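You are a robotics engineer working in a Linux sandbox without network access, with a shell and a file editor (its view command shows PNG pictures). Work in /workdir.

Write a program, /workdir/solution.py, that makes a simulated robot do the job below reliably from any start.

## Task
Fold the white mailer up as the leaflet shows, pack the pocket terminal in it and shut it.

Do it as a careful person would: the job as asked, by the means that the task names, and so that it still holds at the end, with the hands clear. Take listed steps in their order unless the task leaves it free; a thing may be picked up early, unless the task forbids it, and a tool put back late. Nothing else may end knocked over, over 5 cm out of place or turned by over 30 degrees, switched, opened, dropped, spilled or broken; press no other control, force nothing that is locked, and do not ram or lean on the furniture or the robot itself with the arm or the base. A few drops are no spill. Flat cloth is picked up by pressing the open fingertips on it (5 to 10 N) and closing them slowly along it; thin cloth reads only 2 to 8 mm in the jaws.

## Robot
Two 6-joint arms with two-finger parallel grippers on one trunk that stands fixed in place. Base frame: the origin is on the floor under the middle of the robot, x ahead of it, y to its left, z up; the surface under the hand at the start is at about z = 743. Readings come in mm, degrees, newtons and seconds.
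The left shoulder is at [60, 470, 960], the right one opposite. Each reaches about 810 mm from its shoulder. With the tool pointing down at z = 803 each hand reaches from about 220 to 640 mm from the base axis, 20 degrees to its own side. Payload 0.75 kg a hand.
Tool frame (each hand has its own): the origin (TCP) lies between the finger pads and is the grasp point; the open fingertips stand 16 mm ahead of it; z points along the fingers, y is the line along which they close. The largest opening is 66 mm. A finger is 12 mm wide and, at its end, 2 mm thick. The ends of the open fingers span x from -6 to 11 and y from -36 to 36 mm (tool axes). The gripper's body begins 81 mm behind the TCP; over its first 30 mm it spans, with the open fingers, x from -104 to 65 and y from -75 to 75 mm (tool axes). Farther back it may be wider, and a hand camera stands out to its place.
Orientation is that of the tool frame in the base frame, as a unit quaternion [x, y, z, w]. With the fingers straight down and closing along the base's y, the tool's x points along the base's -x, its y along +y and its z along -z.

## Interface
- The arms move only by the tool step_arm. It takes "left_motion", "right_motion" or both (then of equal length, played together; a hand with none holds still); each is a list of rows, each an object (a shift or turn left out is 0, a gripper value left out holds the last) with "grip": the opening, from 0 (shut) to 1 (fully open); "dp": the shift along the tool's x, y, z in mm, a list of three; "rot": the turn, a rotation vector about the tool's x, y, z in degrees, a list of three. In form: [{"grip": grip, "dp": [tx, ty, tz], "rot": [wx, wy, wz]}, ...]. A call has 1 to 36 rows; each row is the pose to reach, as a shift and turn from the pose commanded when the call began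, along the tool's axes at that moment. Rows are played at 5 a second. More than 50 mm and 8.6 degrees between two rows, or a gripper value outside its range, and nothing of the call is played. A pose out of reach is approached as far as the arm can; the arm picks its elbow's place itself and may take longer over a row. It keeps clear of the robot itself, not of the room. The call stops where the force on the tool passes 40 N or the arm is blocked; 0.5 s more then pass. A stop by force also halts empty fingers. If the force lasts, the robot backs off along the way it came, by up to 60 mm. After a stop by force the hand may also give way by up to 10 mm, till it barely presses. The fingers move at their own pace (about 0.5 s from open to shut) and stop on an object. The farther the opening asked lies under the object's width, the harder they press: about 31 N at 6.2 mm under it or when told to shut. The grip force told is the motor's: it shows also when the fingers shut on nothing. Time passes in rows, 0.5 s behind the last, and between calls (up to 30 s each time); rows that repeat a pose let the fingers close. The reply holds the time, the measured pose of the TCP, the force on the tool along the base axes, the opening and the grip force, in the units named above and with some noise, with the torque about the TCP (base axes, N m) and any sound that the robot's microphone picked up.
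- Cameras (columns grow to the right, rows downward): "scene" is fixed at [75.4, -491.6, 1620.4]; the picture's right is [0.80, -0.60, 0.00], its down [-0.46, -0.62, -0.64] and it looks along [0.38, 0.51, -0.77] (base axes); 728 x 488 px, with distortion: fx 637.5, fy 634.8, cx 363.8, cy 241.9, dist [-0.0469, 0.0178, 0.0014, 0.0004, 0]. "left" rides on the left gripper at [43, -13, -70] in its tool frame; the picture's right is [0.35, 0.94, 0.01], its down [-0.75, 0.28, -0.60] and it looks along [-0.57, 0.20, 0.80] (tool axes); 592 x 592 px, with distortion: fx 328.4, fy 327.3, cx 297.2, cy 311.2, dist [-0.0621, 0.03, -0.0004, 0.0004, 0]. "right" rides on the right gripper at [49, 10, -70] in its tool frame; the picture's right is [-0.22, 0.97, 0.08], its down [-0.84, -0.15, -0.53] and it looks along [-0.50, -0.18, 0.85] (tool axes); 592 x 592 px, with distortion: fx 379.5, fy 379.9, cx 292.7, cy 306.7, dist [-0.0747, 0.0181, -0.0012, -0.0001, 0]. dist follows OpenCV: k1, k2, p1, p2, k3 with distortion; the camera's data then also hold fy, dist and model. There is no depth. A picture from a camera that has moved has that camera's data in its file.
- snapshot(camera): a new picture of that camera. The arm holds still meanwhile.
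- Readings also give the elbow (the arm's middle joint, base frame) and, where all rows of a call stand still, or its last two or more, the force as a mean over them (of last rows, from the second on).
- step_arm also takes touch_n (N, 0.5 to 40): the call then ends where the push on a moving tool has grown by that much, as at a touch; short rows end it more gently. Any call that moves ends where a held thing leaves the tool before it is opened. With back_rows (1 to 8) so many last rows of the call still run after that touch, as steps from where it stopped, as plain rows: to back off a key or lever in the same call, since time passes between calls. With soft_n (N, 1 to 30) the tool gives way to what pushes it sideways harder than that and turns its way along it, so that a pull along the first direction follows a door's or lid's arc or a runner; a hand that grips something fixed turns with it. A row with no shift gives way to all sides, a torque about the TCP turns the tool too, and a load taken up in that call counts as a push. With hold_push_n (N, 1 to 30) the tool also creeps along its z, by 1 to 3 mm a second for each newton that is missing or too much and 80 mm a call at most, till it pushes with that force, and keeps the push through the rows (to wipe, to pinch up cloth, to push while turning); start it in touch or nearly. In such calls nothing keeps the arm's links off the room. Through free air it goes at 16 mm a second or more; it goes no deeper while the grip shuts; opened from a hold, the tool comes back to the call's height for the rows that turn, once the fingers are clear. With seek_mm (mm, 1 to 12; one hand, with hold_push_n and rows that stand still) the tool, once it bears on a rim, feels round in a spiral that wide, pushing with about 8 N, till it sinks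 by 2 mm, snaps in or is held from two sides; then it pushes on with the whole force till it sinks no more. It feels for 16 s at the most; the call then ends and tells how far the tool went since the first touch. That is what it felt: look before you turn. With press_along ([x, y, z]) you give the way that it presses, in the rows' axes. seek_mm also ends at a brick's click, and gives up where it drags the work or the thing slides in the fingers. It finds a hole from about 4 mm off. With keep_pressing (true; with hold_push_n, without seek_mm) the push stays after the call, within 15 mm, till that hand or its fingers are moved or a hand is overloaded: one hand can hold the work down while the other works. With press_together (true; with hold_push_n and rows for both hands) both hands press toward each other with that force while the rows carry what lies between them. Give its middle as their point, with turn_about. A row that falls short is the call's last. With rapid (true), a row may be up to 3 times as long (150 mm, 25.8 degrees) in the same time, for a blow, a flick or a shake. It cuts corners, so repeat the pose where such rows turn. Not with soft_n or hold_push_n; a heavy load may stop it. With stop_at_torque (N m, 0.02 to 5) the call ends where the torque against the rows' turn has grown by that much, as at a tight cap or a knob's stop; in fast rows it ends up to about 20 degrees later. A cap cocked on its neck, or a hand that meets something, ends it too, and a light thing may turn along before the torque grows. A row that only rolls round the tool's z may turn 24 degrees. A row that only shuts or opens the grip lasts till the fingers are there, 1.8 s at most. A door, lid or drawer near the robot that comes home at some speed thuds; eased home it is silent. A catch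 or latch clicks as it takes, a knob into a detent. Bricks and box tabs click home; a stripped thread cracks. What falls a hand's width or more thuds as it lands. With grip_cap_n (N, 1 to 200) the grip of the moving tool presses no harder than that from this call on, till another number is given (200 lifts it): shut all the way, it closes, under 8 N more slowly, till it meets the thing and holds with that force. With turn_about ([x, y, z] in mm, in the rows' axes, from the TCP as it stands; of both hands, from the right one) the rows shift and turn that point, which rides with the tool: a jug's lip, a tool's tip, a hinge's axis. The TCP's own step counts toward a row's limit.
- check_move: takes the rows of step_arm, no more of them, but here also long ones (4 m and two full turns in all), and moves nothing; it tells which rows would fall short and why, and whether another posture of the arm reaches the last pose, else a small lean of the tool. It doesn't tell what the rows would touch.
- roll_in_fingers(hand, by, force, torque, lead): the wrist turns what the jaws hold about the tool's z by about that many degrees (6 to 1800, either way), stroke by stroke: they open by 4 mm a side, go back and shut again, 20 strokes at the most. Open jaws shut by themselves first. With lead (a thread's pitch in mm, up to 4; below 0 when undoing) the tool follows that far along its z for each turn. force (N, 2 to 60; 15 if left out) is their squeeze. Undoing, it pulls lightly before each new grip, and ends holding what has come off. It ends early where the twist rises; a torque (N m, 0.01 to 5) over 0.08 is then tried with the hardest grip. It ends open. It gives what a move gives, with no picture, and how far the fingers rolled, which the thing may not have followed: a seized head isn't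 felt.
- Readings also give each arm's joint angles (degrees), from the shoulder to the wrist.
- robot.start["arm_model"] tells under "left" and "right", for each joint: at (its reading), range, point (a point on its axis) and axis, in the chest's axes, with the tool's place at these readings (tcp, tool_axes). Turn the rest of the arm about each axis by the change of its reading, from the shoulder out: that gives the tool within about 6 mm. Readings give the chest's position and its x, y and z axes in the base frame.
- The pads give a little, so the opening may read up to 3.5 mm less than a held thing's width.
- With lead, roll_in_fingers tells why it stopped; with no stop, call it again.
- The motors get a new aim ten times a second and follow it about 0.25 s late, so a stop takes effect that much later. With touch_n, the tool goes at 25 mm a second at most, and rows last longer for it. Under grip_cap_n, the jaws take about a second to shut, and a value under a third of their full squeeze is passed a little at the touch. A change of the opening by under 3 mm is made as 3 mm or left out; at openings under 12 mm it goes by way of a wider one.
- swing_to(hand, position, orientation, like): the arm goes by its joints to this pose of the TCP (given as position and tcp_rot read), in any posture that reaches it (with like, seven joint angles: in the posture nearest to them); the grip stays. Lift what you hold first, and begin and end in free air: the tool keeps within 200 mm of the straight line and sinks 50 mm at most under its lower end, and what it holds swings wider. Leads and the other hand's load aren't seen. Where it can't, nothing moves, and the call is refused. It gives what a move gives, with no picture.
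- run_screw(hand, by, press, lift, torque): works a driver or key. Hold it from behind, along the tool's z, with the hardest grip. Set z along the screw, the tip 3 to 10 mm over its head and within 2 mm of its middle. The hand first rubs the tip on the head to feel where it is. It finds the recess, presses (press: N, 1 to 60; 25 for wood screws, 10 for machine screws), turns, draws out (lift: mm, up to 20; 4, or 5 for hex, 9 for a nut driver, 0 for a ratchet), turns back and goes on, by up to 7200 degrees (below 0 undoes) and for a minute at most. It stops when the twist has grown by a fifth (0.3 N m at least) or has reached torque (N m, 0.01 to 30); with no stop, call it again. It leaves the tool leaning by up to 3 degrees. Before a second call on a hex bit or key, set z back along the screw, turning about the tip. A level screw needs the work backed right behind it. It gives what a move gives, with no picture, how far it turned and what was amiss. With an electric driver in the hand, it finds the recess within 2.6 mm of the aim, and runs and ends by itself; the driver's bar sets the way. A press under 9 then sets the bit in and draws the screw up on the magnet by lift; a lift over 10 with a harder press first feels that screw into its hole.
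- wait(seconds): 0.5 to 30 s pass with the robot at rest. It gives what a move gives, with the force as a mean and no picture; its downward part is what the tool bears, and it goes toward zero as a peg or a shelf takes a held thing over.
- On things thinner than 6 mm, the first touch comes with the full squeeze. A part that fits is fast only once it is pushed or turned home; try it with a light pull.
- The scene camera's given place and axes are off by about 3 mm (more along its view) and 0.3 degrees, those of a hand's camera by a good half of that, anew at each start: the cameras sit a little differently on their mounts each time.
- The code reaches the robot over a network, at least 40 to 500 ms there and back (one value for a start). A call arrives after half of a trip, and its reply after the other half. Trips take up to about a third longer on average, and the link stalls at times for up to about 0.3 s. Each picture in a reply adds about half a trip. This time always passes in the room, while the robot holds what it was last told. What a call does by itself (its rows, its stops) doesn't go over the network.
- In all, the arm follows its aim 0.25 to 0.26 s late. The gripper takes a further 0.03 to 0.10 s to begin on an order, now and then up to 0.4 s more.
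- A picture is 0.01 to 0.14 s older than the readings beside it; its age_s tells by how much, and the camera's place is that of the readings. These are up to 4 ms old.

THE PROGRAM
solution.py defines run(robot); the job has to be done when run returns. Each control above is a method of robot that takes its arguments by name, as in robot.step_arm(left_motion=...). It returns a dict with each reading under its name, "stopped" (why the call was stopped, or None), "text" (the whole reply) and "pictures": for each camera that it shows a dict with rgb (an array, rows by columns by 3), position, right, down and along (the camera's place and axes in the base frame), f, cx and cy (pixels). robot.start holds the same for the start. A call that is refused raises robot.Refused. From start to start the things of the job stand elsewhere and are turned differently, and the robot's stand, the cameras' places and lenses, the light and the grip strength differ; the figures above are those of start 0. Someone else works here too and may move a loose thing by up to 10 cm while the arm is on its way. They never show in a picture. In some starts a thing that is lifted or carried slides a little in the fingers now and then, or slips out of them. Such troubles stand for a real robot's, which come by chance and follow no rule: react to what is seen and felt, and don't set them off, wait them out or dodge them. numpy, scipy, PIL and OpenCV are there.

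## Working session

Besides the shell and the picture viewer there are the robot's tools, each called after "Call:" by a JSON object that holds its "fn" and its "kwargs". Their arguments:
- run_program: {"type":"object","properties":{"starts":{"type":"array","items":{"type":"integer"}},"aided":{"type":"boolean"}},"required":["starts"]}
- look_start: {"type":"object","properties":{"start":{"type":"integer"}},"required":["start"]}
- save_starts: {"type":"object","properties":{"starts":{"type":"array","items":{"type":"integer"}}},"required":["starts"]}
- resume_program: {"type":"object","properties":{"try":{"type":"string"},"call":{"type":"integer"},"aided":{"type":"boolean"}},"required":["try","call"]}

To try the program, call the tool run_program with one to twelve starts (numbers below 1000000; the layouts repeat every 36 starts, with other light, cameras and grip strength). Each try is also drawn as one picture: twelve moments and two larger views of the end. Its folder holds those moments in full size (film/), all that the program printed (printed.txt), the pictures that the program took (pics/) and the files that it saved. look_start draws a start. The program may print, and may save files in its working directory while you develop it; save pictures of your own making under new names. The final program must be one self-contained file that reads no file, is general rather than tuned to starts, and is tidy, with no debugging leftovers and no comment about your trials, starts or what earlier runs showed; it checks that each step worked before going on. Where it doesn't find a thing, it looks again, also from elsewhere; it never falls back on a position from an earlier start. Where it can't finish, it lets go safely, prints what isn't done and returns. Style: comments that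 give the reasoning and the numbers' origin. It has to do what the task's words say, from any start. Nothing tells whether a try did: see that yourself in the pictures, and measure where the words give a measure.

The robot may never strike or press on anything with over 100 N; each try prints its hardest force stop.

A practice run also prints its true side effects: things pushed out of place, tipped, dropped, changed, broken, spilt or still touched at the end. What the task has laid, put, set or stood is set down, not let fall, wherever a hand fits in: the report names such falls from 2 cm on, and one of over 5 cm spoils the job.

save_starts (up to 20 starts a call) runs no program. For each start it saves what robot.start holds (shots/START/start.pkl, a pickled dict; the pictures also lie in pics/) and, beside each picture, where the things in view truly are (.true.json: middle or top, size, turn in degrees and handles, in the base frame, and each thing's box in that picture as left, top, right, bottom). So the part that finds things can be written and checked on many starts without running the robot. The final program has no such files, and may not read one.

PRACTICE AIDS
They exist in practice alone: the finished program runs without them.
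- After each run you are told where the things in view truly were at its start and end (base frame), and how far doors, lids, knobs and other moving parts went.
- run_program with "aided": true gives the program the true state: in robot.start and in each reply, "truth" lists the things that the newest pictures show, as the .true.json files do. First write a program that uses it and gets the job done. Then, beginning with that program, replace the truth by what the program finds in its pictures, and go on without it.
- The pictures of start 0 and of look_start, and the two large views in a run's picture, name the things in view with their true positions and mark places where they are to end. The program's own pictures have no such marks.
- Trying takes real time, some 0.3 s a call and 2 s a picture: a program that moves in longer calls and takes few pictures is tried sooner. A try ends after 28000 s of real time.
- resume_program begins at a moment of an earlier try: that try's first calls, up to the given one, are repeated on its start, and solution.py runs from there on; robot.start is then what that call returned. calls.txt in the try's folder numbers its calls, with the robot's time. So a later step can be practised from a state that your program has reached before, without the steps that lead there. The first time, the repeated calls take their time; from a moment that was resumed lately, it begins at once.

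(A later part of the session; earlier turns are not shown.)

```bash
cd /workdir && cat src/c_vision.py src/d_room.py
```

```text
# ------------------------------------------------------------------------------------ vision

class View:
    """One picture with its camera, and its pixels sorted into card, table and dark things."""

    def __init__(self, picture, arm):
        self.lens, self.arm, self.q = picture, arm, arm.q
        axes = np.array([picture['right'], picture['down'], picture['along']], float).T
        self.mount = inverse(arm.tool(arm.q)) @ pose(Rotation.from_matrix(axes).as_matrix(),
                                                     picture['position'])
        # White things are always in view, and they are the reddest: they set exposure and cast.
        rgb = cv2.GaussianBlur(np.asarray(picture['rgb'], np.float32), (0, 0), .8)
        red = rgb[..., 0]
        self.rgb = rgb / np.median(rgb[red >= np.percentile(red, 90)], axis=0)
        self.red = self.rgb[..., 0]
        # The table is green to blue, the robot nearly black.
        self.table = self.rgb[..., 1:].max(-1) * .85 - self.red > .07
        self.card = (self.red > .45) & ~self.table
        dark = (~self.card & ~self.table).astype(np.uint8)
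        self.dark = cv2.dilate(cv2.erode(dark, disc(3)), disc(7)) > 0
        self.evidence = self.card.astype(np.float32) - self.table

    @cached_property
    def edges(self):
        """For each of eight directions, how near each pixel is to an edge that runs so (0 to 1)."""
        smooth = cv2.GaussianBlur(self.red, (0, 0), .6) * 125  # slopes in thousandths of white
        across, down = cv2.Sobel(smooth, -1, 1, 0), cv2.Sobel(smooth, -1, 0, 1)
        running, reach = atan2(across, -down), 3.5 if self.q is None else 6
        nearness = np.zeros((8, *smooth.shape), np.float32)
        for slope, worth in ((22, .75), (50, 1)):  # faint edges may be the card's ribs
            found = cv2.Canny(np.int16(across), np.int16(down), slope * .6, slope, L2gradient=True)
            for k, layer in enumerate(nearness):
                others = (found == 0) | (abs(wrap(2 * running - 45 * k)) > 45)
                distance = cv2.distanceTransform(np.uint8(others), cv2.DIST_L2, 3)
                np.maximum(layer, worth * (1 - distance / reach), out=layer)
        return np.moveaxis(nearness, 0, -1)

    def camera(self, error=None):
        """The camera's true pose, given the errors of its arm's readings."""
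        error = self.arm.error if error is None else error
        return self.arm.true_tool(self.q, error) @ self.mount @ nudge(error[-6:])

    def pixels(self, points, camera=None):
        """Columns and rows of points; those beside or behind the lens get a pixel far outside."""
        local = apply(inverse(self.camera() if camera is None else camera), points)
        depth = np.maximum(local[..., 2], 1)
        x, y = local[..., 0] / depth, local[..., 1] / depth
        k1, k2, p1, p2, k3 = self.lens['dist']
        r = x * x + y * y
        radial = 1 + r * (k1 + r * (k2 + r * k3))
        column = self.lens['f'] * (x * radial + 2 * p1 * x * y + p2 * (r + 2 * x * x))
        row = self.lens['fy'] * (y * radial + p1 * (r + 2 * y * y) + 2 * p2 * x * y)
        pixels = np.stack([column + self.lens['cx'], row + self.lens['cy']], -1)
        return np.where(((r < 2.5) & (depth > 1))[..., None], pixels, -999.)

    def from_above(self, image, points):
        """An image of this view, resampled on a grid of points; it is 0 where it has none."""
        return cv2.remap(image.astype(np.float32), self.pixels(points).astype(np.float32), None,
                         cv2.INTER_LINEAR)

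    def bare(self, points):
        """Which points of a grid show the table's very tint; other blue things are 0.05 off it."""
        table = self.from_above(cv2.erode(self.table.astype(np.uint8), disc(1)), points) > .99
        if not table.any():
            return table
        rgb = self.from_above(self.rgb, points)
        tint = rgb / (rgb.sum(-1, keepdims=True) + 1e-6)
        return table & (np.linalg.norm(tint - np.median(tint[table], axis=0), axis=-1) < .03)


def disc(radius):
    return cv2.getStructuringElement(cv2.MORPH_ELLIPSE, (2 * radius + 1, 2 * radius + 1))


def lookup(image, pixels, beyond=0, *layer):
    column, row = np.rint(pixels[..., 0]).astype(int), np.rint(pixels[..., 1]).astype(int)
    inside = (column >= 0) & (row >= 0) & (column < image.shape[1]) & (row < image.shape[0])
    return np.where(inside, image[(row * inside, column * inside, *layer)], beyond)


def best_match(points, scores, yaws):
    """The best of the maps scores(yaw), which lie centred on a grid: score and x, y, yaw."""
    best = (-np.inf, 0, 0, 0)
    for yaw in yaws:
        scored = scores(yaw)
        _, score, _, (column, row) = cv2.minMaxLoc(scored)
        border = (len(points) - len(scored)) // 2
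        best = max(best, (score, *points[row + border, column + border, :2], yaw))
    return best[0], vec(*best[1:])


def slide(image, template):
    return cv2.matchTemplate(image, template.astype(np.float32), cv2.TM_CCORR)


def spot_blank(view, table, yaws=range(-180, 180, 5)):
    """The share of the flat blank that fits in one view, and roughly where that is."""
    around = grid(np.arange(-300, 301, 6), np.arange(-300, 301, 6))
    points = grid(np.arange(-150, 1000, 6), np.arange(-700, 850, 6), table)
    image = view.from_above(view.evidence, points)

    def scores(yaw):  # card inside the outline, and table in a band around it
        distance = off_blank(around @ rot(z=yaw))
        inside, band = distance < 0, (distance > 0) & (distance < 25)
        return slide(image, (inside / inside.sum() - band / band.sum()) / 2)
    return best_match(points, scores, yaws)


# A camera's pose in the flat blank's frame, with the matrix that turns an error of that pose into
# standard deviations; `rest` numbers the place where the blank lay.
Sighting = namedtuple('Sighting', 'view camera whitener rest')


def sight_blank(view, camera, rest):
    """Fit a camera's pose to the flat blank's rim, beginning at a guess; None if it won't fit."""
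    rim, outward = EDGE[RIM] + [0, 0, CARD / 2], EDGE_NORMAL[RIM]
    for reach in (40, 24, 12, 6, 3, 3):  # pixels searched to either side of the expected edge
        pixels = view.pixels(rim, camera)
        along = view.pixels(rim + np.cross(outward, (0, 0, 1)), camera) - pixels
        normal = along[:, ::-1] * [1, -1] / (np.linalg.norm(along, axis=1)[:, None] + 1e-9)
        offsets = np.arange(-reach - 1, reach + 1.1, .5)
        line = pixels[:, None] + normal[:, None] * offsets[:, None]
        red = map_coordinates(view.red, [line[..., 1], line[..., 0]], order=1, cval=np.nan)
        fall = np.nan_to_num(red[:, :-2] - red[:, 2:])
        fall *= lookup(view.table, line[:, 1:-1] + 5 * normal[:, None])
        peak = np.clip(fall.argmax(1), 1, fall.shape[1] - 2)
        before, at, after = (fall[np.arange(len(peak)), peak + k] for k in (-1, 0, 1))
        between = np.clip((before - after) / (before - 2 * at + after - 1e-9) / 2, -1, 1)
        edge = pixels + normal * (offsets[peak + 1] + between / 2)[:, None]
        found = (at > .06) & ~lookup(view.dark, edge, True)
        if found.sum() < 50:
            return None

        def misses(six):
            miss = view.pixels(rim[found], camera @ nudge(six)) - edge[found]
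            return np.r_[(miss * normal[found]).sum(1), six * .002 * reach]
        fit = least_squares(misses, np.zeros(6), loss='cauchy', f_scale=reach / 6)
        camera = camera @ nudge(fit.x)
    if (abs(fit.fun) < 1).sum() < .6 * (~lookup(view.dark, pixels, True)).sum():
        return None
    # Half a pixel for the edges, plus the play of the joints that no calibration takes out.
    spread = np.linalg.inv(fit.jac.T @ fit.jac) * .5 ** 2 + np.diag([.1 ** 2] * 3 + [.4 ** 2] * 3)
    return Sighting(view, camera, np.linalg.inv(np.linalg.cholesky(spread)), rest)


def calibrate(arms, sightings, table):
    """Fit the arms' errors to all sightings; gives the blank's last place and the table's height.

    The readings are off by several degrees, which is 10 to 20 mm at the fingertips. The blank is
    a large flat target of known shape, so a few views in different postures bring that to 1 mm.
    """
    places = {s.rest: place_of(s.view.camera() @ inverse(s.camera)) for s in sightings}
    guess = [arm.error for arm in arms] + list(places.values()) + [[table]]
    cuts = np.cumsum([len(part) for part in guess])

    def misses(values):
        parts = dict(zip(arms + list(places), np.split(values, cuts)))
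        return np.concatenate(
            [parts[arm] / arm.ERROR_SIZE for arm in arms]
            + [s.whitener @ difference(planar(*parts[s.rest], values[-1]) @ s.camera,
                                       s.view.camera(parts[s.view.arm])) for s in sightings])

    fit = least_squares(misses, np.concatenate(guess), x_scale='jac', ftol=1e-3)
    if abs(fit.fun).max() > 12:
        raise Setback('the views of the blank disagree')
    for arm, error in zip(arms, np.split(fit.x, cuts)):
        arm.error = error
    return fit.x[-4:-1], fit.x[-1]


def crowding(pixels, lengths, reach=8.):
    """How many edges run through each of these pixels; each stands for a piece of that length."""
    pairs = KDTree(pixels).query_pairs(reach, output_type='ndarray')
    this, other = np.r_[pairs, pairs[:, ::-1]].T
    overlap = 1 - np.linalg.norm(pixels[this] - pixels[other], axis=1) / reach
    nearby = lengths + np.bincount(this, overlap * lengths[other], len(pixels))
    return np.maximum(nearby / reach, 1)


def agreement(mailer, views, places, fold):
    """How well the mailer so folded fits the views, at each place: in all, and for its length.

    An edge in plain sight gains where the picture has one like it, and loses where it has none;
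    edges that fall together count as one. A face loses under the table, or where table shows.
    """
    frames, places = mailer.panel_frames(fold), np.atleast_2d(places)
    middle = planar(*places.mean(0), mailer.table)
    edge, face = folded(frames, EDGE, EDGE_PANEL), folded(frames, FACE, FACE_PANEL)
    onward = folded(frames, EDGE + np.cross(EDGE_NORMAL, (0, 0, EDGE_SPACING)), EDGE_PANEL)
    shows = ~EDGE_IS_CREASE | (abs(vec(0, *fold.values()))[EDGE_PANEL] > 25)
    matched, length, bare = 0, 1, 3 * (face[:, 2] < -3).sum()
    for view in views:
        camera = view.camera()
        local = inverse(middle) @ camera
        seen = shows & unhidden(frames, edge, local[:3, 3])
        here = view.pixels(edge[seen], local)
        across, down = (view.pixels(onward[seen], local) - here).T
        direction = np.rint(atan2(down, across) / 22.5).astype(int) % 8
        piece = np.hypot(across, down)
        edges, faces = (view.pixels(placed(places, points, mailer.table), camera)
                        for points in (edge[seen], face[::2]))
        weight = (np.minimum(piece / EDGE_SPACING, 1) / crowding(here, piece)
                  * ~lookup(view.dark, edges, True))
        matched = matched + (weight * lookup(view.edges, edges, 0, direction)).sum(1)
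        length, bare = length + weight.sum(1), bare + lookup(view.table, faces).sum(1)
    return matched - .35 * length - bare, matched / length


def track(mailer, views, expected):
    """Fit the mailer's place and folds to the views, and tell whether they fit well.

    `expected` holds the angles that some creases have if the last moves did what they should.
    """
    def slid(place, fold, *rounds):
        for step, count in rounds:  # a turn of 0.4 degrees moves the outer panels by 1 mm
            steps = np.array(list(product(range(-count, count + 1), repeat=3))) * step * (1, 1, .4)
            parts = np.array_split(place + steps, 1 + len(steps) // 400)
            scores = np.concatenate([agreement(mailer, views, part, fold)[0] for part in parts])
            place = place + steps[scores.argmax()]
        return place

    def bent(place, fold, name, angles):
        def merit(trial):  # a crease keeps its angle unless the views speak against it
            change = abs(trial[name] - fold[name])
            return agreement(mailer, views, place, trial)[0][0] - .4 * change ** .5
        return max(({**fold, name: angle} for angle in
                    np.unique(np.clip((fold[name], *angles), *mailer.play[name]))), key=merit)

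    def first_fit(share, rounds):
        fold = {name: angle + share * (expected.get(name, angle) - angle)
                for name, angle in mailer.fold.items()}
        place = slid(mailer.place, fold, *rounds, (2, 2))
        for name in expected:
            fold = bent(place, fold, name, np.arange(*mailer.play[name], 4))
        return agreement(mailer, views, place, fold)[0][0], place, fold

    mailer.play = {**dict.fromkeys(expected, (0, 115)), **mailer.play}
    loose = [name for name in mailer.fold if np.ptp(mailer.play.get(name, 0))]
    shares = (1, .5, 0) if expected else (1,)  # the moves may have worked fully, half or not at all
    # Close by first, then as far as someone else may have moved it. A true fit matches 0.7 to 0.9
    # of its edges' length, a false one about half.
    for rounds, least in (([(4, 4)], .66), ([(9, 13), (4, 2)], .55)):
        _, place, fold = max((first_fit(share, rounds) for share in shares), key=itemgetter(0))
        for changes in (np.arange(-48, 33, 5), (-3, -2, -1, 1, 2, 3)):
            for name in loose:
                fold = bent(place, fold, name, fold[name] + vec(*changes))
            place = slid(place, fold, (1.2, 2), (.4, 2))
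        if agreement(mailer, views, place, fold)[1][0] > least:
            mailer.place, mailer.fold = place, fold
            return True
    return False


TERMINAL = vec(140, 58, 27)  # length, width, height


def off_terminal(place, points):
    """How far points lie outside of the footprint of a terminal at this place."""
    return (abs(apply(inverse(planar(*place)), points)[..., :2]) - TERMINAL[:2] / 2).max(-1)


def terminal_face(points):
    """The terminal's face as brightness: white with a dark screen and five rows of three keys."""
    def block(x, y, half_x, half_y):
        return np.clip(.5 - np.maximum(abs(x) - half_x, abs(y) - half_y) / 2, 0, 1)
    x, y = points[..., 0], points[..., 1]
    row, column = np.clip(np.rint((x + 34.7) / 12.15), -2, 2), np.clip(np.rint(y / 15.5), -1, 1)
    return (.4 + .6 * block(x, y, *TERMINAL[:2] / 2) - .85 * block(x - 27, y, 27, 23.5)
            - .7 * block(x + 34.7 - 12.15 * row, y - 15.5 * column, 4.3, 6.5))


def spot_terminal(view, table):
    """How well the terminal's face correlates with a view (1 at best), and its x, y and yaw."""
    def search(xs, ys, yaws, rise=0.):
        span = np.arange(-78, 78.1, xs[1] - xs[0])
        points, around = grid(xs, ys, table + TERMINAL[2] + rise), grid(span, span)
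        shown = np.float32(view.from_above(np.ones_like(view.red), points) > .99)
        image = view.from_above(view.rgb.min(-1) - .4, points) * shown

        def scores(yaw):  # only the part of the face that is in the picture counts
            local = around @ rot(z=yaw)
            inside = (abs(local[..., :2]) < TERMINAL[:2] / 2).all(-1)
            glaring_screen = (abs(local - (27, 0, 0)) < (25, 21, 1)).all(-1)
            weights = inside - .8 * glaring_screen
            face, weights = terminal_face(local), weights / weights.sum()
            share = np.maximum(slide(shown, weights), .01)

            def mean(picture, pattern=1.):
                return slide(picture, pattern * weights) / share
            seen, drawn = mean(image), mean(shown, face)
            # The floor under the picture's variance keeps plain surfaces from matching.
            spread = ((mean(image ** 2) - seen ** 2 + .08 ** 2)
                      * (mean(shown, face ** 2) - drawn ** 2))
            return (share > .65) * (mean(image, face) - seen * drawn) / np.sqrt(abs(spread) + 1e-6)
        return best_match(points, scores, yaws)

    _, (x, y, yaw) = search(np.arange(100, 850, 3.), np.arange(-650, 700, 3.), range(-180, 180, 6))
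    span = np.arange(-86., 87)  # from close by, a few mm in the camera's height spoil the match
    return max((search(x + span, y + span, yaw + np.arange(-4, 5), rise)
                for rise in range(-9, 10, 3)), key=itemgetter(0))


# ------------------------------------------------------------------------- room on the table

# Both hands reach all sides of the mailer only near the robot's middle line. The left hand does
# the work behind the back wall, so the mailer lies a little to the left, with its back turned so.
WORK_Y, WORK_YAW = 55., -88.


def reaches(places):
    """The level distances of places from the two shoulders."""
    return np.linalg.norm(places[:, None, :2] - SHOULDERS[:, :2], axis=-1)


class Room:
    """A map of how far each place on the table is from anything that has to stay untouched."""

    CELL = 4.
    CELLS = grid(np.arange(100, 900, CELL), np.arange(-700, 700, CELL))

    def __init__(self, views, mailer, terminal):
        def bare_behind(*heights):
            return np.any([view.bare(self.CELLS + [0, 0, mailer.table + height])
                           for view, height in product(views, heights)], axis=0)

        def distances(free):
            free = cv2.medianBlur(free.astype(np.uint8), 3)
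            return self.CELL * (cv2.distanceTransform(free, cv2.DIST_L2, 5)
                                - cv2.distanceTransform(1 - free, cv2.DIST_L2, 5))

        free = bare_behind(0) | (off_blank(apply(inverse(mailer.frame), self.CELLS)) < 8)
        free |= off_terminal(terminal, self.CELLS) < 25  # with the table that it hides
        # A thing is low if some view shows the table through the air above it.
        self.to_any, self.to_tall = distances(free), distances(free | bare_behind(25, 50, 75, 100))

    def clearance(self, points, tall=False):
        """The level distance of points from any thing, or from the tall ones only."""
        cells = (points - self.CELLS[0, 0]) / self.CELL
        return lookup(self.to_tall if tall else self.to_any, cells, -99.)

    def work_place(self):
        """The place on the work line that is far enough from the platform and the table's edge."""
        ears = grid((-155, 155), (-76,)).reshape(-1, 3)  # a finger presses on the table there
        places = np.array([(x, WORK_Y, WORK_YAW) for x in range(362, 388, 5)])
        return places[np.minimum(self.clearance(placed(places, ears)).min(1), 10).argmax()]

    def parking_places(self, terminal, mailer, work):
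        """Places where the terminal is out of the way, the best first; none if it already is."""
        places = np.array([terminal, *product(range(260, 641, 15), range(-480, 601, 15),
                                              range(0, 180, 30))])
        jaws = placed(places, grid((-20, 20), (-45, 45)).reshape(-1, 3))
        body = placed(places, grid(np.linspace(-70, 70, 7), (-29, 0, 29)).reshape(-1, 3))
        x, y, _ = np.moveaxis(apply(inverse(planar(*work)), body), -1, 0)
        # Leaning hands sweep low to 340 mm beside the floor's middle, but not right of the lid.
        off_work = np.maximum(abs(x) - 340, np.minimum(x - 190, y - 100))
        off_mailer = off_blank(apply(inverse(mailer.frame), body))
        margin = np.hstack([self.clearance(jaws), self.clearance(body), off_work,
                            off_mailer - 10]).min(1)
        if margin[0] > 0:
            return []
        merit = (np.minimum(margin, 25) - .03 * np.linalg.norm(places[:, :2] - terminal[:2], axis=1)
                 - .1 * np.maximum(reaches(places).min(1), 500)
                 + .1 * np.minimum(self.clearance(places, tall=True), 150))  # the hand's span
        if margin.max() <= 0:
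            raise Setback('there is no room for the terminal')
        return [places[k] for k in np.argsort(-merit) if margin[k] > 0]


# One fingertip pushes the flat blank at `point` of its rim, where `inward` is the rim's normal;
# `path` holds the places that the blank passes, in the frame of the place where it began.
Push = namedtuple('Push', 'point inward path')


def list_pushes(step=12., steps=12):
    """Pushes on the straight parts of the rim, square to it and 20 degrees to either side.

    Friction is spread evenly under the blank. So the middle of its area moves along the force, and
    it turns by the force's moment over the squared radius of gyration.
    """
    middle = FACE.mean(0) * [1, 1, 0]
    gyration = FACE[:, :2].var(0).sum()
    contacts = ((145.4, -76, 180), (203.5, 0, 180), (145.4, 76, 180), (132, 177, 180),
                (110, 205.3, -110), (182, 52.3, -93), (182, -52.3, 93), (55, -107.5, 90))
    pushes = []
    for (x, y, normal), side, slant in product(contacts, SIDES, (-20, 0, 20)):
        point, inward = vec(x * side, y, 0), vec(cos(normal) * side, sin(normal), 0)
        force = rot(z=slant) @ inward
        spin = np.cross(point - middle, force) / gyration
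        scale = step / np.linalg.norm(force + np.cross(spin, point - middle))
        motion = pose(rot(*np.degrees(spin * scale)), middle + force * scale) @ shift(*-middle)
        pushes.append(Push(point, inward, np.array(
            [place_of(np.linalg.matrix_power(motion, k)) for k in range(steps + 1)])))
    return pushes


PUSHES = list_pushes()
FOOTPRINT = EDGE[RIM][::4]


def off_line(places):
    """How far (mm) places of the flat blank are from those at which the folding can begin."""
    x, y, yaw = np.moveaxis(places, -1, 0)
    return np.linalg.norm(np.maximum([260 - x, abs(y - WORK_Y) - 10,
                                      2.5 * (abs(wrap(yaw - WORK_YAW)) - 2)], 0), axis=0)


def plan_push(room, place, terminal, failed):
    """The first of up to four pushes that bring the blank to its line: side, push and places."""
    def leeway(points):
        return np.minimum(room.clearance(points), off_terminal(terminal, points)).min(-1)

    def blank_leeway(places):  # its front may overhang the table's edge, but not its floor
        rim, middle = placed(places, FOOTPRINT), placed(places, np.zeros((1, 3)))
        return np.minimum.reduce([room.clearance(np.maximum(rim, middle - (0, 999, 0))).min(1),
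                                  room.clearance(middle[:, 0]) - 65,
                                  off_terminal(terminal, rim).min(1)])

    least = min(blank_leeway(place)[0] - 1, 12)
    places, firsts, best = place[None], [None], (off_line(place), None)
    for count in range(4):
        options = []
        for push in PUSHES:
            if count == 0 and any(push is other for other in failed):
                continue
            paths = placed(places, push.path)
            paths[..., 2] += places[:, 2:]
            flat = paths.reshape(-1, 3)
            # Under the fingertip as it lands, the wrist, and the two ends of the fingers' rail.
            hand = placed(flat, push.point + np.outer((-10, 10, -60, 105), push.inward))
            reach = reaches(hand[:, 1]).reshape(len(places), -1, 2)
            sides = reach[:, 3].argmin(-1)
            fine = ((blank_leeway(flat) >= least) & (leeway(hand[:, :1]) > 15)
                    & (hand[:, 2:, 0].min(1) > PLATFORM_FRONT + 30)).reshape(len(places), -1)
            fine = np.logical_and.accumulate(fine & (reach[range(len(places)), :, sides] < 580), 1)
            misses = off_line(paths)
            options += [(misses[k, n], paths[k, n],
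                         firsts[k] or (SIDES[sides[k]], push, paths[k, 1:n + 1]))
                        for k, n in zip(*np.nonzero(fine)) if n]
        # Keep the best one of each kind of outcome, so that detours stay in the race.
        kinds = {}
        for option in sorted(options, key=lambda option: option[0]):
            kinds.setdefault(tuple(np.rint(option[1] / (20, 20, 8))), option)
        if not kinds:
            break
        misses, places, firsts = zip(*list(kinds.values())[:120])
        places = np.array(places)
        if misses[0] + 5 * count < best[0]:
            best = misses[0] + 5 * count, firsts[0]
    if best[1] is None:
        raise Setback('no push brings the blank nearer to the middle')
    return best[1]
```

```bash
cd /workdir && sed -n 1,330p src/e_hand.py
```

```text
# --------------------------------------------------------------------------- what a hand does

WALL_Y, WALL_HEIGHT = 56., 53.  # the long walls' creases, and the lid's crease above the table
EAR_X, WING_X, LID_DEPTH = 93.4, 87.6, 109.6  # the creases of the ears, the wings and the flap
UP, OUT, IN = vec(0, 0, 1), vec(1, 0, 0), vec(-1, 0, 0)
TO_FRONT, TO_BACK = vec(0, -1, 0), vec(0, 1, 0)


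def crease_force(angle, lever, rest=0.):
    """The push to hold a long crease: 3.5 N mm a degree; it keeps 55 % of its deepest fold."""
    return 3.5 * np.clip(angle - rest, 0, .45 * angle + 5) / lever


def wall_axes(end, angle):
    """The directions up along a long wall, and square to it towards the inside."""
    return vec(0, end * cos(angle), sin(angle)), vec(0, -end * sin(angle), cos(angle))


class Hand:
    """One hand's moves, in the mailer's frame as the right hand makes them; the left mirrors them.

    Each move begins with a swing to a place beside the mailer and, unless it holds something, ends
    at one. The leans keep the gripper's body off the standing panels and the table.
    """

    def __init__(self, side, job):
        self.side, self.job = side, job
        self.rig, self.arm, self.mailer = job.rig, job.rig.arms[side], job.mailer
        self.rise = 0.  # how much higher this hand feels the table than the cameras see it

    def aim(self, at, wrist, camera, opening=OPEN, finger=None, force=(0, 0, 0), rows=1):
        """`wrist` and `camera` are the directions in which these stand from the fingertips.

        With `finger`, `at` is meant for the pad of the finger that stands in that direction.
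        """
        mirror = vec(self.side, 1, 1)
        z, camera = -unit(wrist) * mirror, camera * mirror
        x = unit(camera - (camera @ z) * z)
        y, at = np.cross(z, x), vec(*at) * mirror
        if finger is not None:
            at -= y * np.sign(y @ (finger * mirror)) * opening / 2
        frame = self.mailer.frame @ shift(0, 0, self.rise)
        return Aim(frame @ pose(np.array([x, y, z]).T, at), opening,
                   frame[:3, :3] @ (force * mirror), rows)

    def poke(self, at, tilt, towards, roll, force=(0, 0, 0), rows=2):
        """An aim for shut fingers; the camera is underneath, then rolled about the fingers."""
        wrist = lean(tilt, towards)
        camera = rot(*wrist * roll) @ lean(tilt + 90, towards)
        return self.aim(at, wrist, camera, 0, None, force, rows)

    def beside(self, aim, x=0., y=0., z=0., **changes):
        return moved(aim, *self.mailer.frame[:3, :3] @ vec(x * self.side, y, z), **changes)

    def with_mailer_at(self, place, aim):
        """The aim as it would be if the mailer lay at another place."""
        motion = planar(*place, self.mailer.table) @ inverse(self.mailer.frame)
        return aim._replace(pose=motion @ aim.pose, force=motion[:3, :3] @ aim.force)

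    def tip(self):
        """Where the fingertips are, by the arm's readings."""
        return apply(inverse(self.mailer.frame), self.arm.tip()[:3, 3]) * (self.side, 1, 1)

    def move(self, *aims):
        self.rig.move(self.arm, aims)

    def advance(self, *aims):
        """Move, and check that nothing has held the hand back; in free air it misses by 5 mm."""
        self.move(*aims)
        if np.linalg.norm((self.arm.tip() - aims[-1].pose)[:3, 3]) > 9:
            raise Setback(f'something is in the way of the {self.arm.name} hand')

    def follow(self, aims, rest):
        """Play aims one by one and make up for what the soft arm misses; then play the rest."""
        extra, most = np.zeros(3), vec(15, 15, 4)
        for aim in aims:
            self.move(aim._replace(pose=shift(*extra) @ aim.pose))
            extra = np.clip(extra + .7 * (aim.pose - self.arm.tip())[:3, 3], -most, most)
        self.move(*[aim._replace(pose=shift(*extra) @ aim.pose) for aim in rest])

    def check_pinch(self):
        if self.arm.width < .4:  # the jaws read 1 mm on the card
            raise Setback(f'the {self.arm.name} hand has missed the card')

    def swing(self, *aims):
        """Go by the joints to the first aim, in a posture that also serves for the others."""
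        arm = self.arm
        q = arm.posture(aims)
        if q is None:
            raise Setback(f'a place is out of the {arm.name} arm\'s reach')
        gaps = [self.job.headroom(arm.hull(row)) for row in np.linspace(arm.planned, q, 12)]
        if min(gaps) >= min(gaps[0], gaps[-1], 40) - 10:
            with suppress(Refusal):
                return self.rig.turn_joints(arm, q)
        self.rig.park(arm)  # on the direct way the hand would dip, so turn it aloft
        self.rig.turn_joints(arm, np.r_[arm.PARKED, q[3:]])
        self.rig.turn_joints(arm, q)

    def perform(self, *parts, pause=0.):
        """Swing to the first aim and play the rest, resting between the parts."""
        self.swing(*[aim for part in parts for aim in part])
        jaws_ready = abs(parts[0][0].opening - self.arm.aim.opening) < 25
        self.move(parts[0][0]._replace(rows=0 if jaws_ready else 3), *parts[0][1:])
        for part in parts[1:]:
            self.rig.call('wait', seconds=pause)
            self.move(*part)

    def view(self, target, wrist=lean(20), camera=OUT, distance=210.):
        """A picture of a point of the table (base frame), from as near as the arm reaches."""
        aim = self.with_mailer_at((*target[:2], WORK_YAW), self.aim((0, 0, 0), wrist, camera))
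        # The clear part of the picture is centred 24 degrees off the fingers, away from the camera.
        aim = aim._replace(pose=aim.pose @ shift(.44 * distance - 5, 0, -distance))
        for _ in range(15):
            if self.arm.posture([aim], margin=8) is None:
                aim = moved(aim, *40 * unit((350, -300 * self.side) - aim.pose[:2, 3]))
        if abs(difference(self.arm.aim.pose, aim.pose)).max() > 8:
            self.swing(aim)
        if self.arm.aim.opening < OPEN:
            self.move(aim._replace(rows=3))
        return self.rig.picture(self.arm)

    def withdraw(self):
        """Let go and back out along the fingers, then upwards, as far as the arm can."""
        here = moved(self.arm.aim, rows=3)
        if self.job.headroom(self.arm.hull(self.arm.q)) > 40:
            return
        ajar = here._replace(opening=min(OPEN, max(self.arm.width + 8, 24)))
        back = ajar._replace(pose=shift(0, 0, 15) @ here.pose @ shift(0, 0, -60),
                             opening=max(ajar.opening, 45))
        for aim in (ajar, back, self.beside(back, 50, 0, 50), self.beside(back, 120, 0, 90)):
            try:
                self.move(aim)
            except Setback as setback:
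                print(f'while the {self.arm.name} hand withdrew, {setback}')

    # ---- moving and holding the mailer

    def feel_table(self, aim):
        """Press on the table with an aim that should just touch it; in touch it reads 0.7 mm."""
        self.move(aim._replace(force=-7 * UP, rows=5))
        self.rise = np.clip(self.rise + (self.arm.tip() - aim.pose)[2, 3] - .7, -9, 9)

    def push(self, push, places):
        """Slide the flat blank through the places, with shut fingertips on the table at its rim."""
        point, inward = push.point * (self.side, 1, 1), push.inward * (self.side, 1, 1)
        way = apply(planar(*places[0]), push.point) - apply(planar(*self.mailer.place), push.point)

        def route(tilt, camera):
            def at(gap, z, force=0., rows=1):
                return self.aim(point - (gap + 5) * inward + (z + 5 * sin(tilt)) * UP,
                                cos(tilt) * UP + sin(tilt) * inward, camera, 0,
                                force=-force * UP, rows=rows)

            return [at(9, 110), at(9, 15, rows=4), at(9, 0, 3, 3),
                    *[self.with_mailer_at(place, at(0, 0, 3)) for place in places],
                    *[self.with_mailer_at(places[-1], aim)
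                      for aim in (at(6, 0, rows=2), at(10, 15), at(10, 110))]]

        # The soft arm digs fingertips in unless they trail; from a ratio of about 1 on they jam.
        leans = ((0, -.2), (12, -.2), (22, .3), (32, .67), (22, .67), (12, .67))
        for (tilt, most), camera in product(leans, (-inward, inward)):
            aloft, near, down, *_ = aims = route(tilt, camera)
            if (self.arm.posture(aims) is not None
                    and self.arm.digging(self.arm.joints(down.pose), way) < most):
                self.swing(*aims)
                self.move(aloft._replace(rows=3), near)
                self.feel_table(down)
                return self.move(*route(tilt, camera)[1:])
        raise Setback(f'the {self.arm.name} arm has no posture for the push')

    def hold_down(self, x, y, force, opening, wrist):
        """Press lightly, then add what the reading lacks: the joints' friction adds up to 8 N."""
        press = self.aim((x, y, 4.5), wrist, wrist - UP, opening, force=-10 * UP, rows=3)
        self.perform([self.beside(press, max(0, 170 - x), 0, 110), moved(press, z=60),
                      moved(press, z=12), moved(press, rows=2), press])
        self.move(press._replace(force=-np.clip(10 + force - self.arm.force[2], 10, force) * UP))

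    def hold_floor(self):
        """Press on the floor hard enough that the other hand's 16 N on an ear don't shift it."""
        self.hold_down(30, max(0, 272 - self.mailer.place[0]), 22, 30, lean(20))

    def hold_behind_front_wall(self):
        """Press nearly in line with the push on the front wall, which then can't turn it all."""
        self.hold_down(16, 28, 18, 20, lean(31, -10))

    def hold_side_flap(self, force):
        """Press on the flat inner wall; the spread fingers keep the mailer from turning."""
        self.hold_down(162, 0, force, OPEN, lean(25))

    def lift_off(self):
        here = self.arm.aim
        self.move(moved(here, z=10, rows=2), moved(here, z=65),
                  self.beside(here, 190 - self.tip()[0], 0, 110))

    def at_front_wall(self, angle, up, opening, rows=1):
        point = vec(42, -WALL_Y, 1) + up * wall_axes(FRONT, angle)[0]
        return self.aim(point, lean(35), IN, opening, rows=rows)

    def grip_front_wall(self):
        """Take the front wall from above, which also stands it upright."""
        at, angle = self.at_front_wall, self.mailer.fold['wall', FRONT]
        wide = 30 + abs(90 - angle) / 2
        over = moved(at(angle, 36, wide), z=36)
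        self.perform([self.beside(over, 140, 0, 60), over, at(angle, 28, wide, 3),
                      at((angle + 90) / 2, 26, 22), at(90, 26, 12), at(90, 26, 0, 3)])
        self.check_pinch()

    def release_front_wall(self):
        """Follow the wall as it springs back, or it would push the light mailer away."""
        at, angle = self.at_front_wall, min(self.mailer.fold['wall', FRONT] + 4, 88)
        wide = 35 + (90 - angle) / 2
        over = moved(at(angle, 36, wide), z=36)
        self.move(at(89, 26, 12), at((angle + 90) / 2, 26, 22, 2), at(angle, 28, wide, 2), over,
                  self.beside(over, 140, 0, 70, opening=OPEN))
        self.mailer.fold['wall', FRONT] = angle

    def carry_mailer(self, place):
        """Bring the gripped mailer to a place, just clear of the table."""
        here, there = self.arm.aim, self.with_mailer_at(place, self.arm.aim)
        step = abs(difference(self.mailer.frame, planar(*place, self.mailer.table)))
        if step[2] > 2.5 or step.max() > 7:
            self.move(moved(here, z=5), moved(there, z=5, rows=6), moved(there, rows=2))
            self.mailer.place = vec(*place)

    # ---- the long walls and their ears

    def lift_ear(self, end):
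        """Bend a flat ear up by its edge: pushed with 16 N, the edge sticks to the pad."""
        def at(x, z, force=(0, 0, 0), rows=1):
            return self.aim((x, 76 * end, z), lean(6), TO_FRONT, finger=OUT, force=force, rows=rows)

        edge = EAR_X + 52
        self.perform([at(190, 120), at(edge + 7, 15)])
        self.feel_table(at(edge + 7, 0))  # the pad has to be right on it to meet the thin edge
        self.move(at(edge + 7, 0, (0, 0, -4), 2), at(edge, 0, (-16, 0, -4), 3),
                  at(edge, 0, (-16, 0, 4), 5),
                  *[at(EAR_X + 52 * cos(a), 52 * sin(a), (-13 * cos(a), 0, -6.5 * sin(a)))
                    for a in (30, 48)], at(150, 45, rows=2), at(190, 110))

    def at_wall(self, end, x, angle, slope, sweep, opening=OPEN, up=38., rows=2):
        """The lower pad under a wall; the hand slopes out of the wall's plane and sweeps in it."""
        along, inward = wall_axes(end, angle)
        wrist = cos(slope) * (cos(sweep) * OUT + sin(sweep) * along) + sin(slope) * inward
        force = crease_force(angle, up) * (inward + IN / 2) if opening else -4 * UP
        camera = (sin(sweep) * OUT - cos(sweep) * along) * end
        return self.aim(vec(x, WALL_Y * end, 1) + up * along, wrist, camera, opening, -inward,
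                        force, rows)

    def raise_wall(self, end, holder, place):
        """Slide a finger under the lifted ear, lever the wall up, pinch it and fold it over.

        A fingertip that rubs forward on the table jams, and one that lifts the ear over 5 mm from
        its crease only folds the ear. So it goes in aloft, and slides down the ear to the crease.
        """
        at = partial(self.at_wall, end)

        def flat(x, up, z, rows=1, lifting=0.):
            return moved(at(x, 0, 40, 0, up=up), z=z, rows=rows, force=lifting * UP)

        levering = {BACK: ((84, 17, 34, 4), (82, 30, 28, 10), (80, 45, 18, 18), (80, 60, 0, 29)),
                    FRONT: ((84, 17, 38, 3), (80, 30, 35, 10), (78, 45, 28, 20), (78, 60, 17, 32),
                            (78, 76, 0, 45))}[end]
        x, angle, *grip = levering[-1]
        if self.mailer.fold['wall', end] < 35:
            entry = [flat(190, 24, 80), flat(158, 24, 15), flat(155, 24, 4.5, 3),
                     flat(130, 30, 4.8, 3)]
            route = [flat(112, 41, 6, 2, 1), flat(96, 41, 5, 3), flat(87, 41, 0, 5, -2),
                     at(85, 5, 39, 0, up=41, rows=4)]
        else:  # there is room under the wall already
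            entry = [moved(at(190, *levering[0][1:]), z=80), moved(at(165, *levering[0][1:]))]
            route = []
        route += [*[at(*row, rows=3) for row in levering],
                  *[at(x, angle, *grip, opening, rows=1) for opening in (55, 44, 33, 22, 12)],
                  at(x, angle, *grip, 0, rows=3)]
        # Beyond 116 degrees the pinching finger would meet the floor.
        folding = [at(x, 116, *grip, 0, rows=10), at(x, max(angle, 66), *grip, 0, rows=6)]
        self.swing(*entry, *route, *folding)
        self.advance(*entry)
        self.move(*route)
        self.check_pinch()
        holder.lift_off()
        self.move(*folding)
        self.carry_mailer(place)
        ajar = moved(self.arm.aim, opening=50, rows=3)
        self.move(ajar, self.beside(ajar, 85, 0, 20), self.beside(ajar, 130, 0, 80, opening=OPEN))

    def crease_front_wall(self, deepest):
        """Push the raised wall far over with the outer pad of open jaws, and ease it back."""
        rest = np.clip(self.mailer.fold['wall', FRONT], 40, 85)

        def at(angle, gap=0., rows=2):
            along, inward = wall_axes(FRONT, angle)
            return self.aim(vec(40, -WALL_Y, 1) + 38 * along - (2 + gap) * inward, lean(35), IN, 34,
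                            TO_FRONT, crease_force(angle, 38, rest) * inward * (gap == 0), rows)

        # The pad rises more than the wall's edge does, or friction would hold the edge down.
        astride = moved(at(90, 52 * cos(rest) + 8), z=52 * sin(rest) - 58, rows=2)
        clear = moved(at(90, 14), z=35)
        self.perform([self.beside(astride, 130, 0, 100), moved(astride, z=45), astride,
                      *map(at, np.linspace(90, deepest, 7))],
                     [*map(at, (135, 120, 105)), at(90, 2), at(90, 14, 4), clear,
                      self.beside(clear, 130, 0, 70, opening=OPEN)], pause=2)

    def crease_back_wall(self, deepest):
        """Push the raised wall far over from behind the lid, and ease it back."""
        rest = max(self.mailer.fold['wall', BACK], 40)
        # By the wall's angle: the fingertips' x and height on the wall, and the hand's lean and
        # azimuth. They keep the hand behind the lid and within the arm's reach.
        table = np.array(((45, 118, 54, 65, 27), (70, 85, 68, 62, 36), (90, 70, 73, 59, 41),
                          (125, 70, 66, 50, 45), (160, 70, 64, 40, 50)))

        def at(angle, gap=0.):
            along, inward = wall_axes(BACK, angle)
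            x, up, *posture = (np.interp(angle, table[:, 0], column) for column in table.T[1:])
            return self.poke(vec(x, WALL_Y, 0) + up * along - (3 + gap) * inward, *posture, -30,
                             crease_force(angle, up, rest) * inward * (gap == 0))

        before, after = at(min(rest, 75), 15), at(80, 16)
        self.perform([self.beside(before, 120, 0, 70), self.beside(before, 80, 0, 20), before,
                      *map(at, np.linspace(rest, deepest, 9)[1:])],
                     [at(130), at(115), at(100), at(88, 5), after, self.beside(after, 90, 0, 20),
                      self.beside(after, 150, 0, 80, opening=OPEN)], pause=3)

    @staticmethod
    def behind_ear(end, angle, radius, gap, z):
        """A point outside of an upright wall's ear, and the push that holds the ear there."""
        along = vec(cos(angle), -end * sin(angle), 0)
        inward = vec(-sin(angle), -end * cos(angle), 0)
```

```bash
cd /workdir && sed -n 331,600p src/e_hand.py
```

```text
        force = crease_force(angle, radius) / 2  # its crease is half as stiff as a long one
        return vec(EAR_X, WALL_Y * end, z) + radius * along - gap * inward, force * inward

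    def fold_back_ear(self, deepest):
        """Sweep the ear round its crease; the last push is low, so as not to unfold the wall."""
        def at(angle, gap=4.):
            z, tilt = (np.interp(angle, (40, 100), ends) for ends in ((30, 17), (55, 48)))
            point, force = self.behind_ear(BACK, angle, 38, gap, z)
            return self.poke(point + 3 * TO_BACK, tilt, -25, 90, force * (gap == 4))

        # Come square onto the ear from well outside: fingers that meet its edge end-on jam there.
        before, after = at(0, 42), at(70, 10)
        self.perform([self.beside(before, 100, 0, 80), self.beside(before, 40, 0, 5), before,
                      *map(at, np.linspace(0, deepest, 9))],
                     [at(125), at(100), at(80), after, self.beside(after, 50, 0, 20),
                      self.beside(after, 110, 0, 90)], pause=3)

    def at_front_ear(self, angle, gap=12.):
        """Upright fingers beside a front ear; they are 12 mm thick at the height of its top."""
        point, force = self.behind_ear(FRONT, angle, 34, gap, 28)
        return self.aim(point, lean(12), IN, 0, None, force * (gap == 12), 2)

    def straighten_front_ear(self, deepest):
        at = self.at_front_ear
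        before = at(self.mailer.fold['ear', self.side, FRONT], -25)
        self.perform([self.beside(before, 40, 0, 110), moved(before, z=40), before, at(0, -12),
                      at(deepest, -12), at(0, -20), self.beside(at(0, -20), 40, 0, 110)])

    def fold_front_ear(self, deepest):
        at = self.at_front_ear
        before, after = at(-25, 25), at(80, 22)  # creasing the wall has bent its ears back
        self.perform([self.beside(before, 40, 0, 110), moved(before, z=40), before,
                      *map(at, np.linspace(-25, deepest, 11))],
                     [at(130), at(105), at(85), after, self.beside(after, 50, 0, 110)], pause=2)

    # ---- the side walls

    def raise_side(self, holder):
        """The holder tips the mailer by its front wall, so that fingers get under the side flap."""
        def at(x, z, rows=2):
            return self.aim((x, -8, z), lean(50), TO_FRONT, 0, rows=rows)

        route = [at(250, 110), at(224, 22), at(184, 22, 3), at(168, 48), at(140, 70), at(110, 82),
                 at(85, 85), at(145, 72, 8), at(220, 120)]
        level = holder.arm.aim._replace(rows=4)
        pivot = self.mailer.frame @ shift(-95.8 * self.side, 0, 0)
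        self.swing(*route)
        self.move(route[1])
        holder.move(level._replace(
            pose=pivot @ pose(rot(y=-10 * self.side)) @ inverse(pivot) @ level.pose))
        self.move(*route[2:4])
        holder.move(level)
        self.move(*route[4:])

    def at_side(self, x, z, tilt, opening, rows=1, force=(0, 0, 0)):
        return self.aim((x, -8, z), lean(tilt) + .1 * TO_FRONT, TO_BACK, opening, IN, force, rows)

    def roll_side(self):
        """Sweep the inner wall over the ears with the inner finger; the outer one backs it up."""
        at = self.at_side

        def sweep(a):
            x, tilt = 91 - 38 * cos(a), np.interp(a, (-10, 20, 45, 75), (22, 20, 12, 2))
            span = 96 - x + np.interp(a, (-50, -25, -5), (14, 10, 0))
            return at(x, 53.5 - 38 * sin(a), tilt, span / cos(tilt), force=-3 * UP * (a > -20))

        def behind(a, back=0.):
            return self.aim(vec(96 + 44 * cos(a), -8, 44 * sin(a)) + back * lean(20),
                            lean(20) + .1 * TO_FRONT, TO_BACK, OPEN, OUT, rows=2)

        fold = self.mailer.fold
        if fold['top', self.side] + fold['inner', self.side] < 45:
            # The back of the inner finger stands the straight flap up.
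            route = [at(215, 120, 8, 24), at(210, 45, 8, 24, 2), at(185, 45, 8, 24, 2),
                     at(155, 68, 10, 24, 2), at(110, 86, 15, 24, 3), at(85, 90, 22, 24, 2),
                     *map(sweep, range(-50, 76, 10))]
        else:  # it is half rolled already: take it between the jaws
            first = max(fold['outer', self.side] - 14, 7)
            route = [behind(first, 130), behind(first, 40), *map(behind, np.linspace(first, 87, 5)),
                     *map(sweep, range(-20, 76, 10))]
        self.perform(route)
        if self.tip()[2] > 32:
            raise Setback('something blocks the inner wall')

    def pinching_side(self, tilt, opening=0., rows=5):
        return self.at_side(EAR_X - 17.5 * sin(tilt) - opening / 2, 16, tilt, opening, rows)

    def rock_side(self):
        """Pinch the double wall and lean in: that shears the inner wall down into its slots."""
        self.move(self.pinching_side(5))
        if self.arm.width > 7:  # the tabs are stuck on the floor, and leaning out lifts them
            self.move(self.pinching_side(12))
        self.move(self.pinching_side(-17))
        # Open before leaning back, or the shear would pull the tabs out again.
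        self.move(self.arm.aim._replace(opening=16, rows=3), self.pinching_side(5, 16, 3))

    def release_side(self):
        self.move(self.at_side(72, 30, 5, 40, 2), self.at_side(64, 100, 6, OPEN),
                  self.at_side(170, 130, 6, OPEN))

    # ---- the lid

    @staticmethod
    def lid_point(angle, x, up, inward, wall=90.):
        """A point by the lid, which leans forward by `angle`; `wall` is the back wall's angle."""
        along, normal = wall_axes(BACK, 90 + angle)
        crease = vec(x, WALL_Y, 0) + WALL_HEIGHT * wall_axes(BACK, wall)[0]
        return crease + up * along + inward * normal

    def at_lid(self, angle, tilt, x, up, inward, opening, rows=1, wall=90., force=(0, 0, 0)):
        """The jaws astride the lid's plane, with the front pad `inward` of it."""
        along, normal = wall_axes(BACK, 90 + angle)
        return self.aim(self.lid_point(angle, x, up, inward, wall),
                        cos(tilt) * along + sin(tilt) * OUT, IN, opening, normal, force, rows)

    def bend_lid_back(self, deepest):
        def at(angle, rows, force=0.):
            return self.aim(self.lid_point(angle, 60, 60, 3), lean(45, -25), IN, 0, None,
                            -force * wall_axes(BACK, 90 + angle)[1], rows)

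        self.perform([self.beside(at(25, 1), 130, 0, 50), at(25, 1), at(0, 2, 1),
                      *[at(deepest * share / 3, 2, 2) for share in (1, 2, 3)], at(deepest * .4, 10),
                      at(10, 1), self.beside(at(10, 1), 130, 0, 60)])

    def pinch_lid(self, upright, force=(0, 0, 0)):
        """Take the lid by its side and stand it up, on a back wall that is then upright too."""
        def at(angle, wall, opening, rows=1, x=68, up=42, force=(0, 0, 0)):
            return self.at_lid(angle, 62, x, up, opening / 2, opening, rows, wall, force)

        wall = self.mailer.fold['wall', BACK]
        now = (self.mailer.fold['lid'] + wall - 90, wall)
        standing = [at(*angles, 0, 3, force=force) for angles in np.linspace(now, (upright, 90), 4)]
        self.perform([at(*now, 40, x=190, up=90), at(*now, 40, x=150, up=70), at(*now, 40, 3),
                      at(*now, 20), at(*now, 0, 3), *standing])
        self.check_pinch()
        self.mailer.fold.update({'lid': upright, ('wall', BACK): 90.})

    def hold_back_wall(self):
        """Pull the wall to 92 degrees, where its ears meet the floor, and ease it back to 87."""
        self.pinch_lid(0, force=(0, -1.2, -10))
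        holding = self.arm.aim
        self.move(holding._replace(force=self.mailer.frame[:3, :3] @ (0, -6, -15), rows=4))
        goal = self.tip()[1] + WALL_HEIGHT * sin(5)
        self.move(self.beside(holding, 0, goal - WALL_Y, force=holding.force, rows=3))
        for _ in range(5):
            if abs(goal - self.tip()[1]) > 1:
                self.ease_back(.7 * (goal - self.tip()[1]))

    def ease_back(self, y):
        self.move(self.beside(self.arm.aim, 0, y, force=self.arm.aim.force, rows=2))

    def release_lid(self, upright):
        at = partial(self.at_lid, upright, 62)
        self.move(at(68, 42, 22, 44, 3), at(160, 80, 22, 44), at(200, 110, 22, 44))

    def fold_flap(self, upright, deepest):
        """Sweep the tuck flap round its crease, with the outside of the front finger."""
        at = partial(self.at_lid, upright, 30)

        def sweep(a, rows=1):
            return at(30, LID_DEPTH + 36 * cos(a), 36 * sin(a), 44, rows)

        self.perform([at(150, 210, -16, 44), at(90, 200, -16, 44), at(30, 146, -16, 44, 2),
                      *map(sweep, np.linspace(0, deepest, 9)), sweep(90, 2), sweep(70, 2),
                      sweep(45, 2), at(120, 190, 20, 44, 2), at(190, 180, 20, 44)])

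    def at_flap(self, radius, opening, rows=1):
        lid, flap = self.mailer.fold['lid'], self.mailer.fold['flap']
        along, normal = wall_axes(BACK, 90 + lid + flap)
        return self.aim(self.lid_point(lid, 25, LID_DEPTH, 0) + radius * along,
                        cos(45) * along + sin(45) * OUT, OUT, opening, rows=rows)

    def grip_flap(self):
        """Hold the lid by its folded flap, which leaves both wings free."""
        at = self.at_flap
        self.perform([self.beside(at(90, OPEN), 150), at(75, OPEN), at(22, OPEN, 3), at(22, 30),
                      at(22, 0, 3)])
        self.check_pinch()

    def release_flap(self):
        at = self.at_flap
        self.move(at(22, 50, 3), at(75, 50, 2), self.beside(at(90, OPEN), 150))

    def fold_wing(self):
        """Sweep a wing round its crease and pinch it flat on the lid; it springs back to square."""
        at = partial(self.at_lid, self.mailer.fold['lid'], 66)

        def sweep(a):
            return at(WING_X + 33 * cos(a), 60, 33 * sin(a), 44 if a < 100 else 40 * sin(a), 2)

        self.perform([at(200, 110, -16, 44), at(WING_X + 33, 60, -16, 44, 2),
                      *map(sweep, range(0, 181, 18)), *map(sweep, (160, 140, 120)),
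                      at(68, 60, 42, 48, 2), at(72, 60, 56, OPEN, 2), at(125, 80, 56, OPEN, 3),
                      at(220, 140, 56, OPEN)])

    def crease_lid(self):
        """Press the lid nearly shut from behind, so that it comes to rest half open."""
        def at(angle, force=0.):
            return self.aim(self.lid_point(angle, 25, 85, -3), lean(40, 35), UP, 0, None,
                            force * wall_axes(BACK, 90 + angle)[1])

        behind = at(min(self.mailer.fold['lid'], 0) - 15)
        self.perform([self.beside(behind, 160, 0, 60), behind,
                      *[at(angle, 1.3) for angle in range(-5, 86, 10)],
                      *map(at, range(75, 20, -10)), self.beside(at(25), 160, 0, 60)])

    def behind_back_wall(self, gap, rows=2):
        return self.aim((35, WALL_Y + gap, 44), lean(52, 36), UP, 0, rows=rows)

    def back_up(self):
        """Stand the fingertips behind the back wall, since the mailer slides under 2 N."""
        at = self.behind_back_wall
        self.perform([self.beside(at(24), 170, 0, 100), self.beside(at(24), 60, 0, 10), at(19),
                      at(4, 3)])

    def leave_back(self):
        self.move(self.behind_back_wall(19), self.beside(self.behind_back_wall(24), 170, 0, 100))

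    def tuck_in(self):
        """Bend the flap in with the front finger while the rear one lowers the lid; press it home.

        At 115 degrees the flap's edge passes 12 mm behind the wall, and as far from the terminal.
        """
        rest = self.mailer.fold['lid'], self.mailer.fold['flap']

        def wrist(lid):  # the hand turns with the lid, so that the fingertips don't have to slide
            return lean(15) + sin(max(lid - 58, 0)) * TO_FRONT

        def on_flap(lid, flap):
            inward = wall_axes(BACK, 90 + lid + flap)[1]
            point = self.lid_point(lid, 0, LID_DEPTH + 28 * cos(flap), 28 * sin(flap)) - inward
            return self.aim(point, wrist(lid), IN, 51, TO_FRONT,
                            .45 * crease_force(flap, 28, rest[1]) * inward, 3)

        def on_lid(lid, turn, down):
            return self.aim(self.lid_point(lid, 0, 55, -2), wrist(turn), IN, OPEN, TO_BACK,
                            -down * UP, 3)

        above = moved(on_flap(*rest), z=30)
        lids, flaps = (56, 58, 58, 58, 58, 63, 69, 75), (65, 85, 100, 110, 115, 115, 115, 112)
        tucking = [*map(on_flap, lids, flaps), on_lid(77, 72, 3), on_lid(84, 64, 5),
                   on_lid(90, 58, 8)]
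        leaving = [on_lid(91, 58, 14), on_lid(90, 58, 0), moved(on_lid(90, 58, 0), z=20, rows=4),
                   self.beside(on_lid(90, 58, 0), 170, 0, 115)]
        self.swing(self.beside(above, 170, 0, 20), above, *tucking, *leaving)
        self.move(above, on_flap(*rest))
        self.follow(tucking, leaving)

    # ---- the terminal

    def at_terminal(self, place, style, z, opening, rows=1, back=0.):
        """The jaws across the terminal's width; a style is the way round, a pitch and a roll."""
        way, pitch, roll = style
        turn = rot(z=way) @ rot(180 + roll) @ rot(y=pitch)
        middle = planar(*place, self.mailer.table + self.rise + z)
        return Aim(middle @ pose(turn) @ shift(0, 0, -back), opening, np.zeros(3), rows)
```

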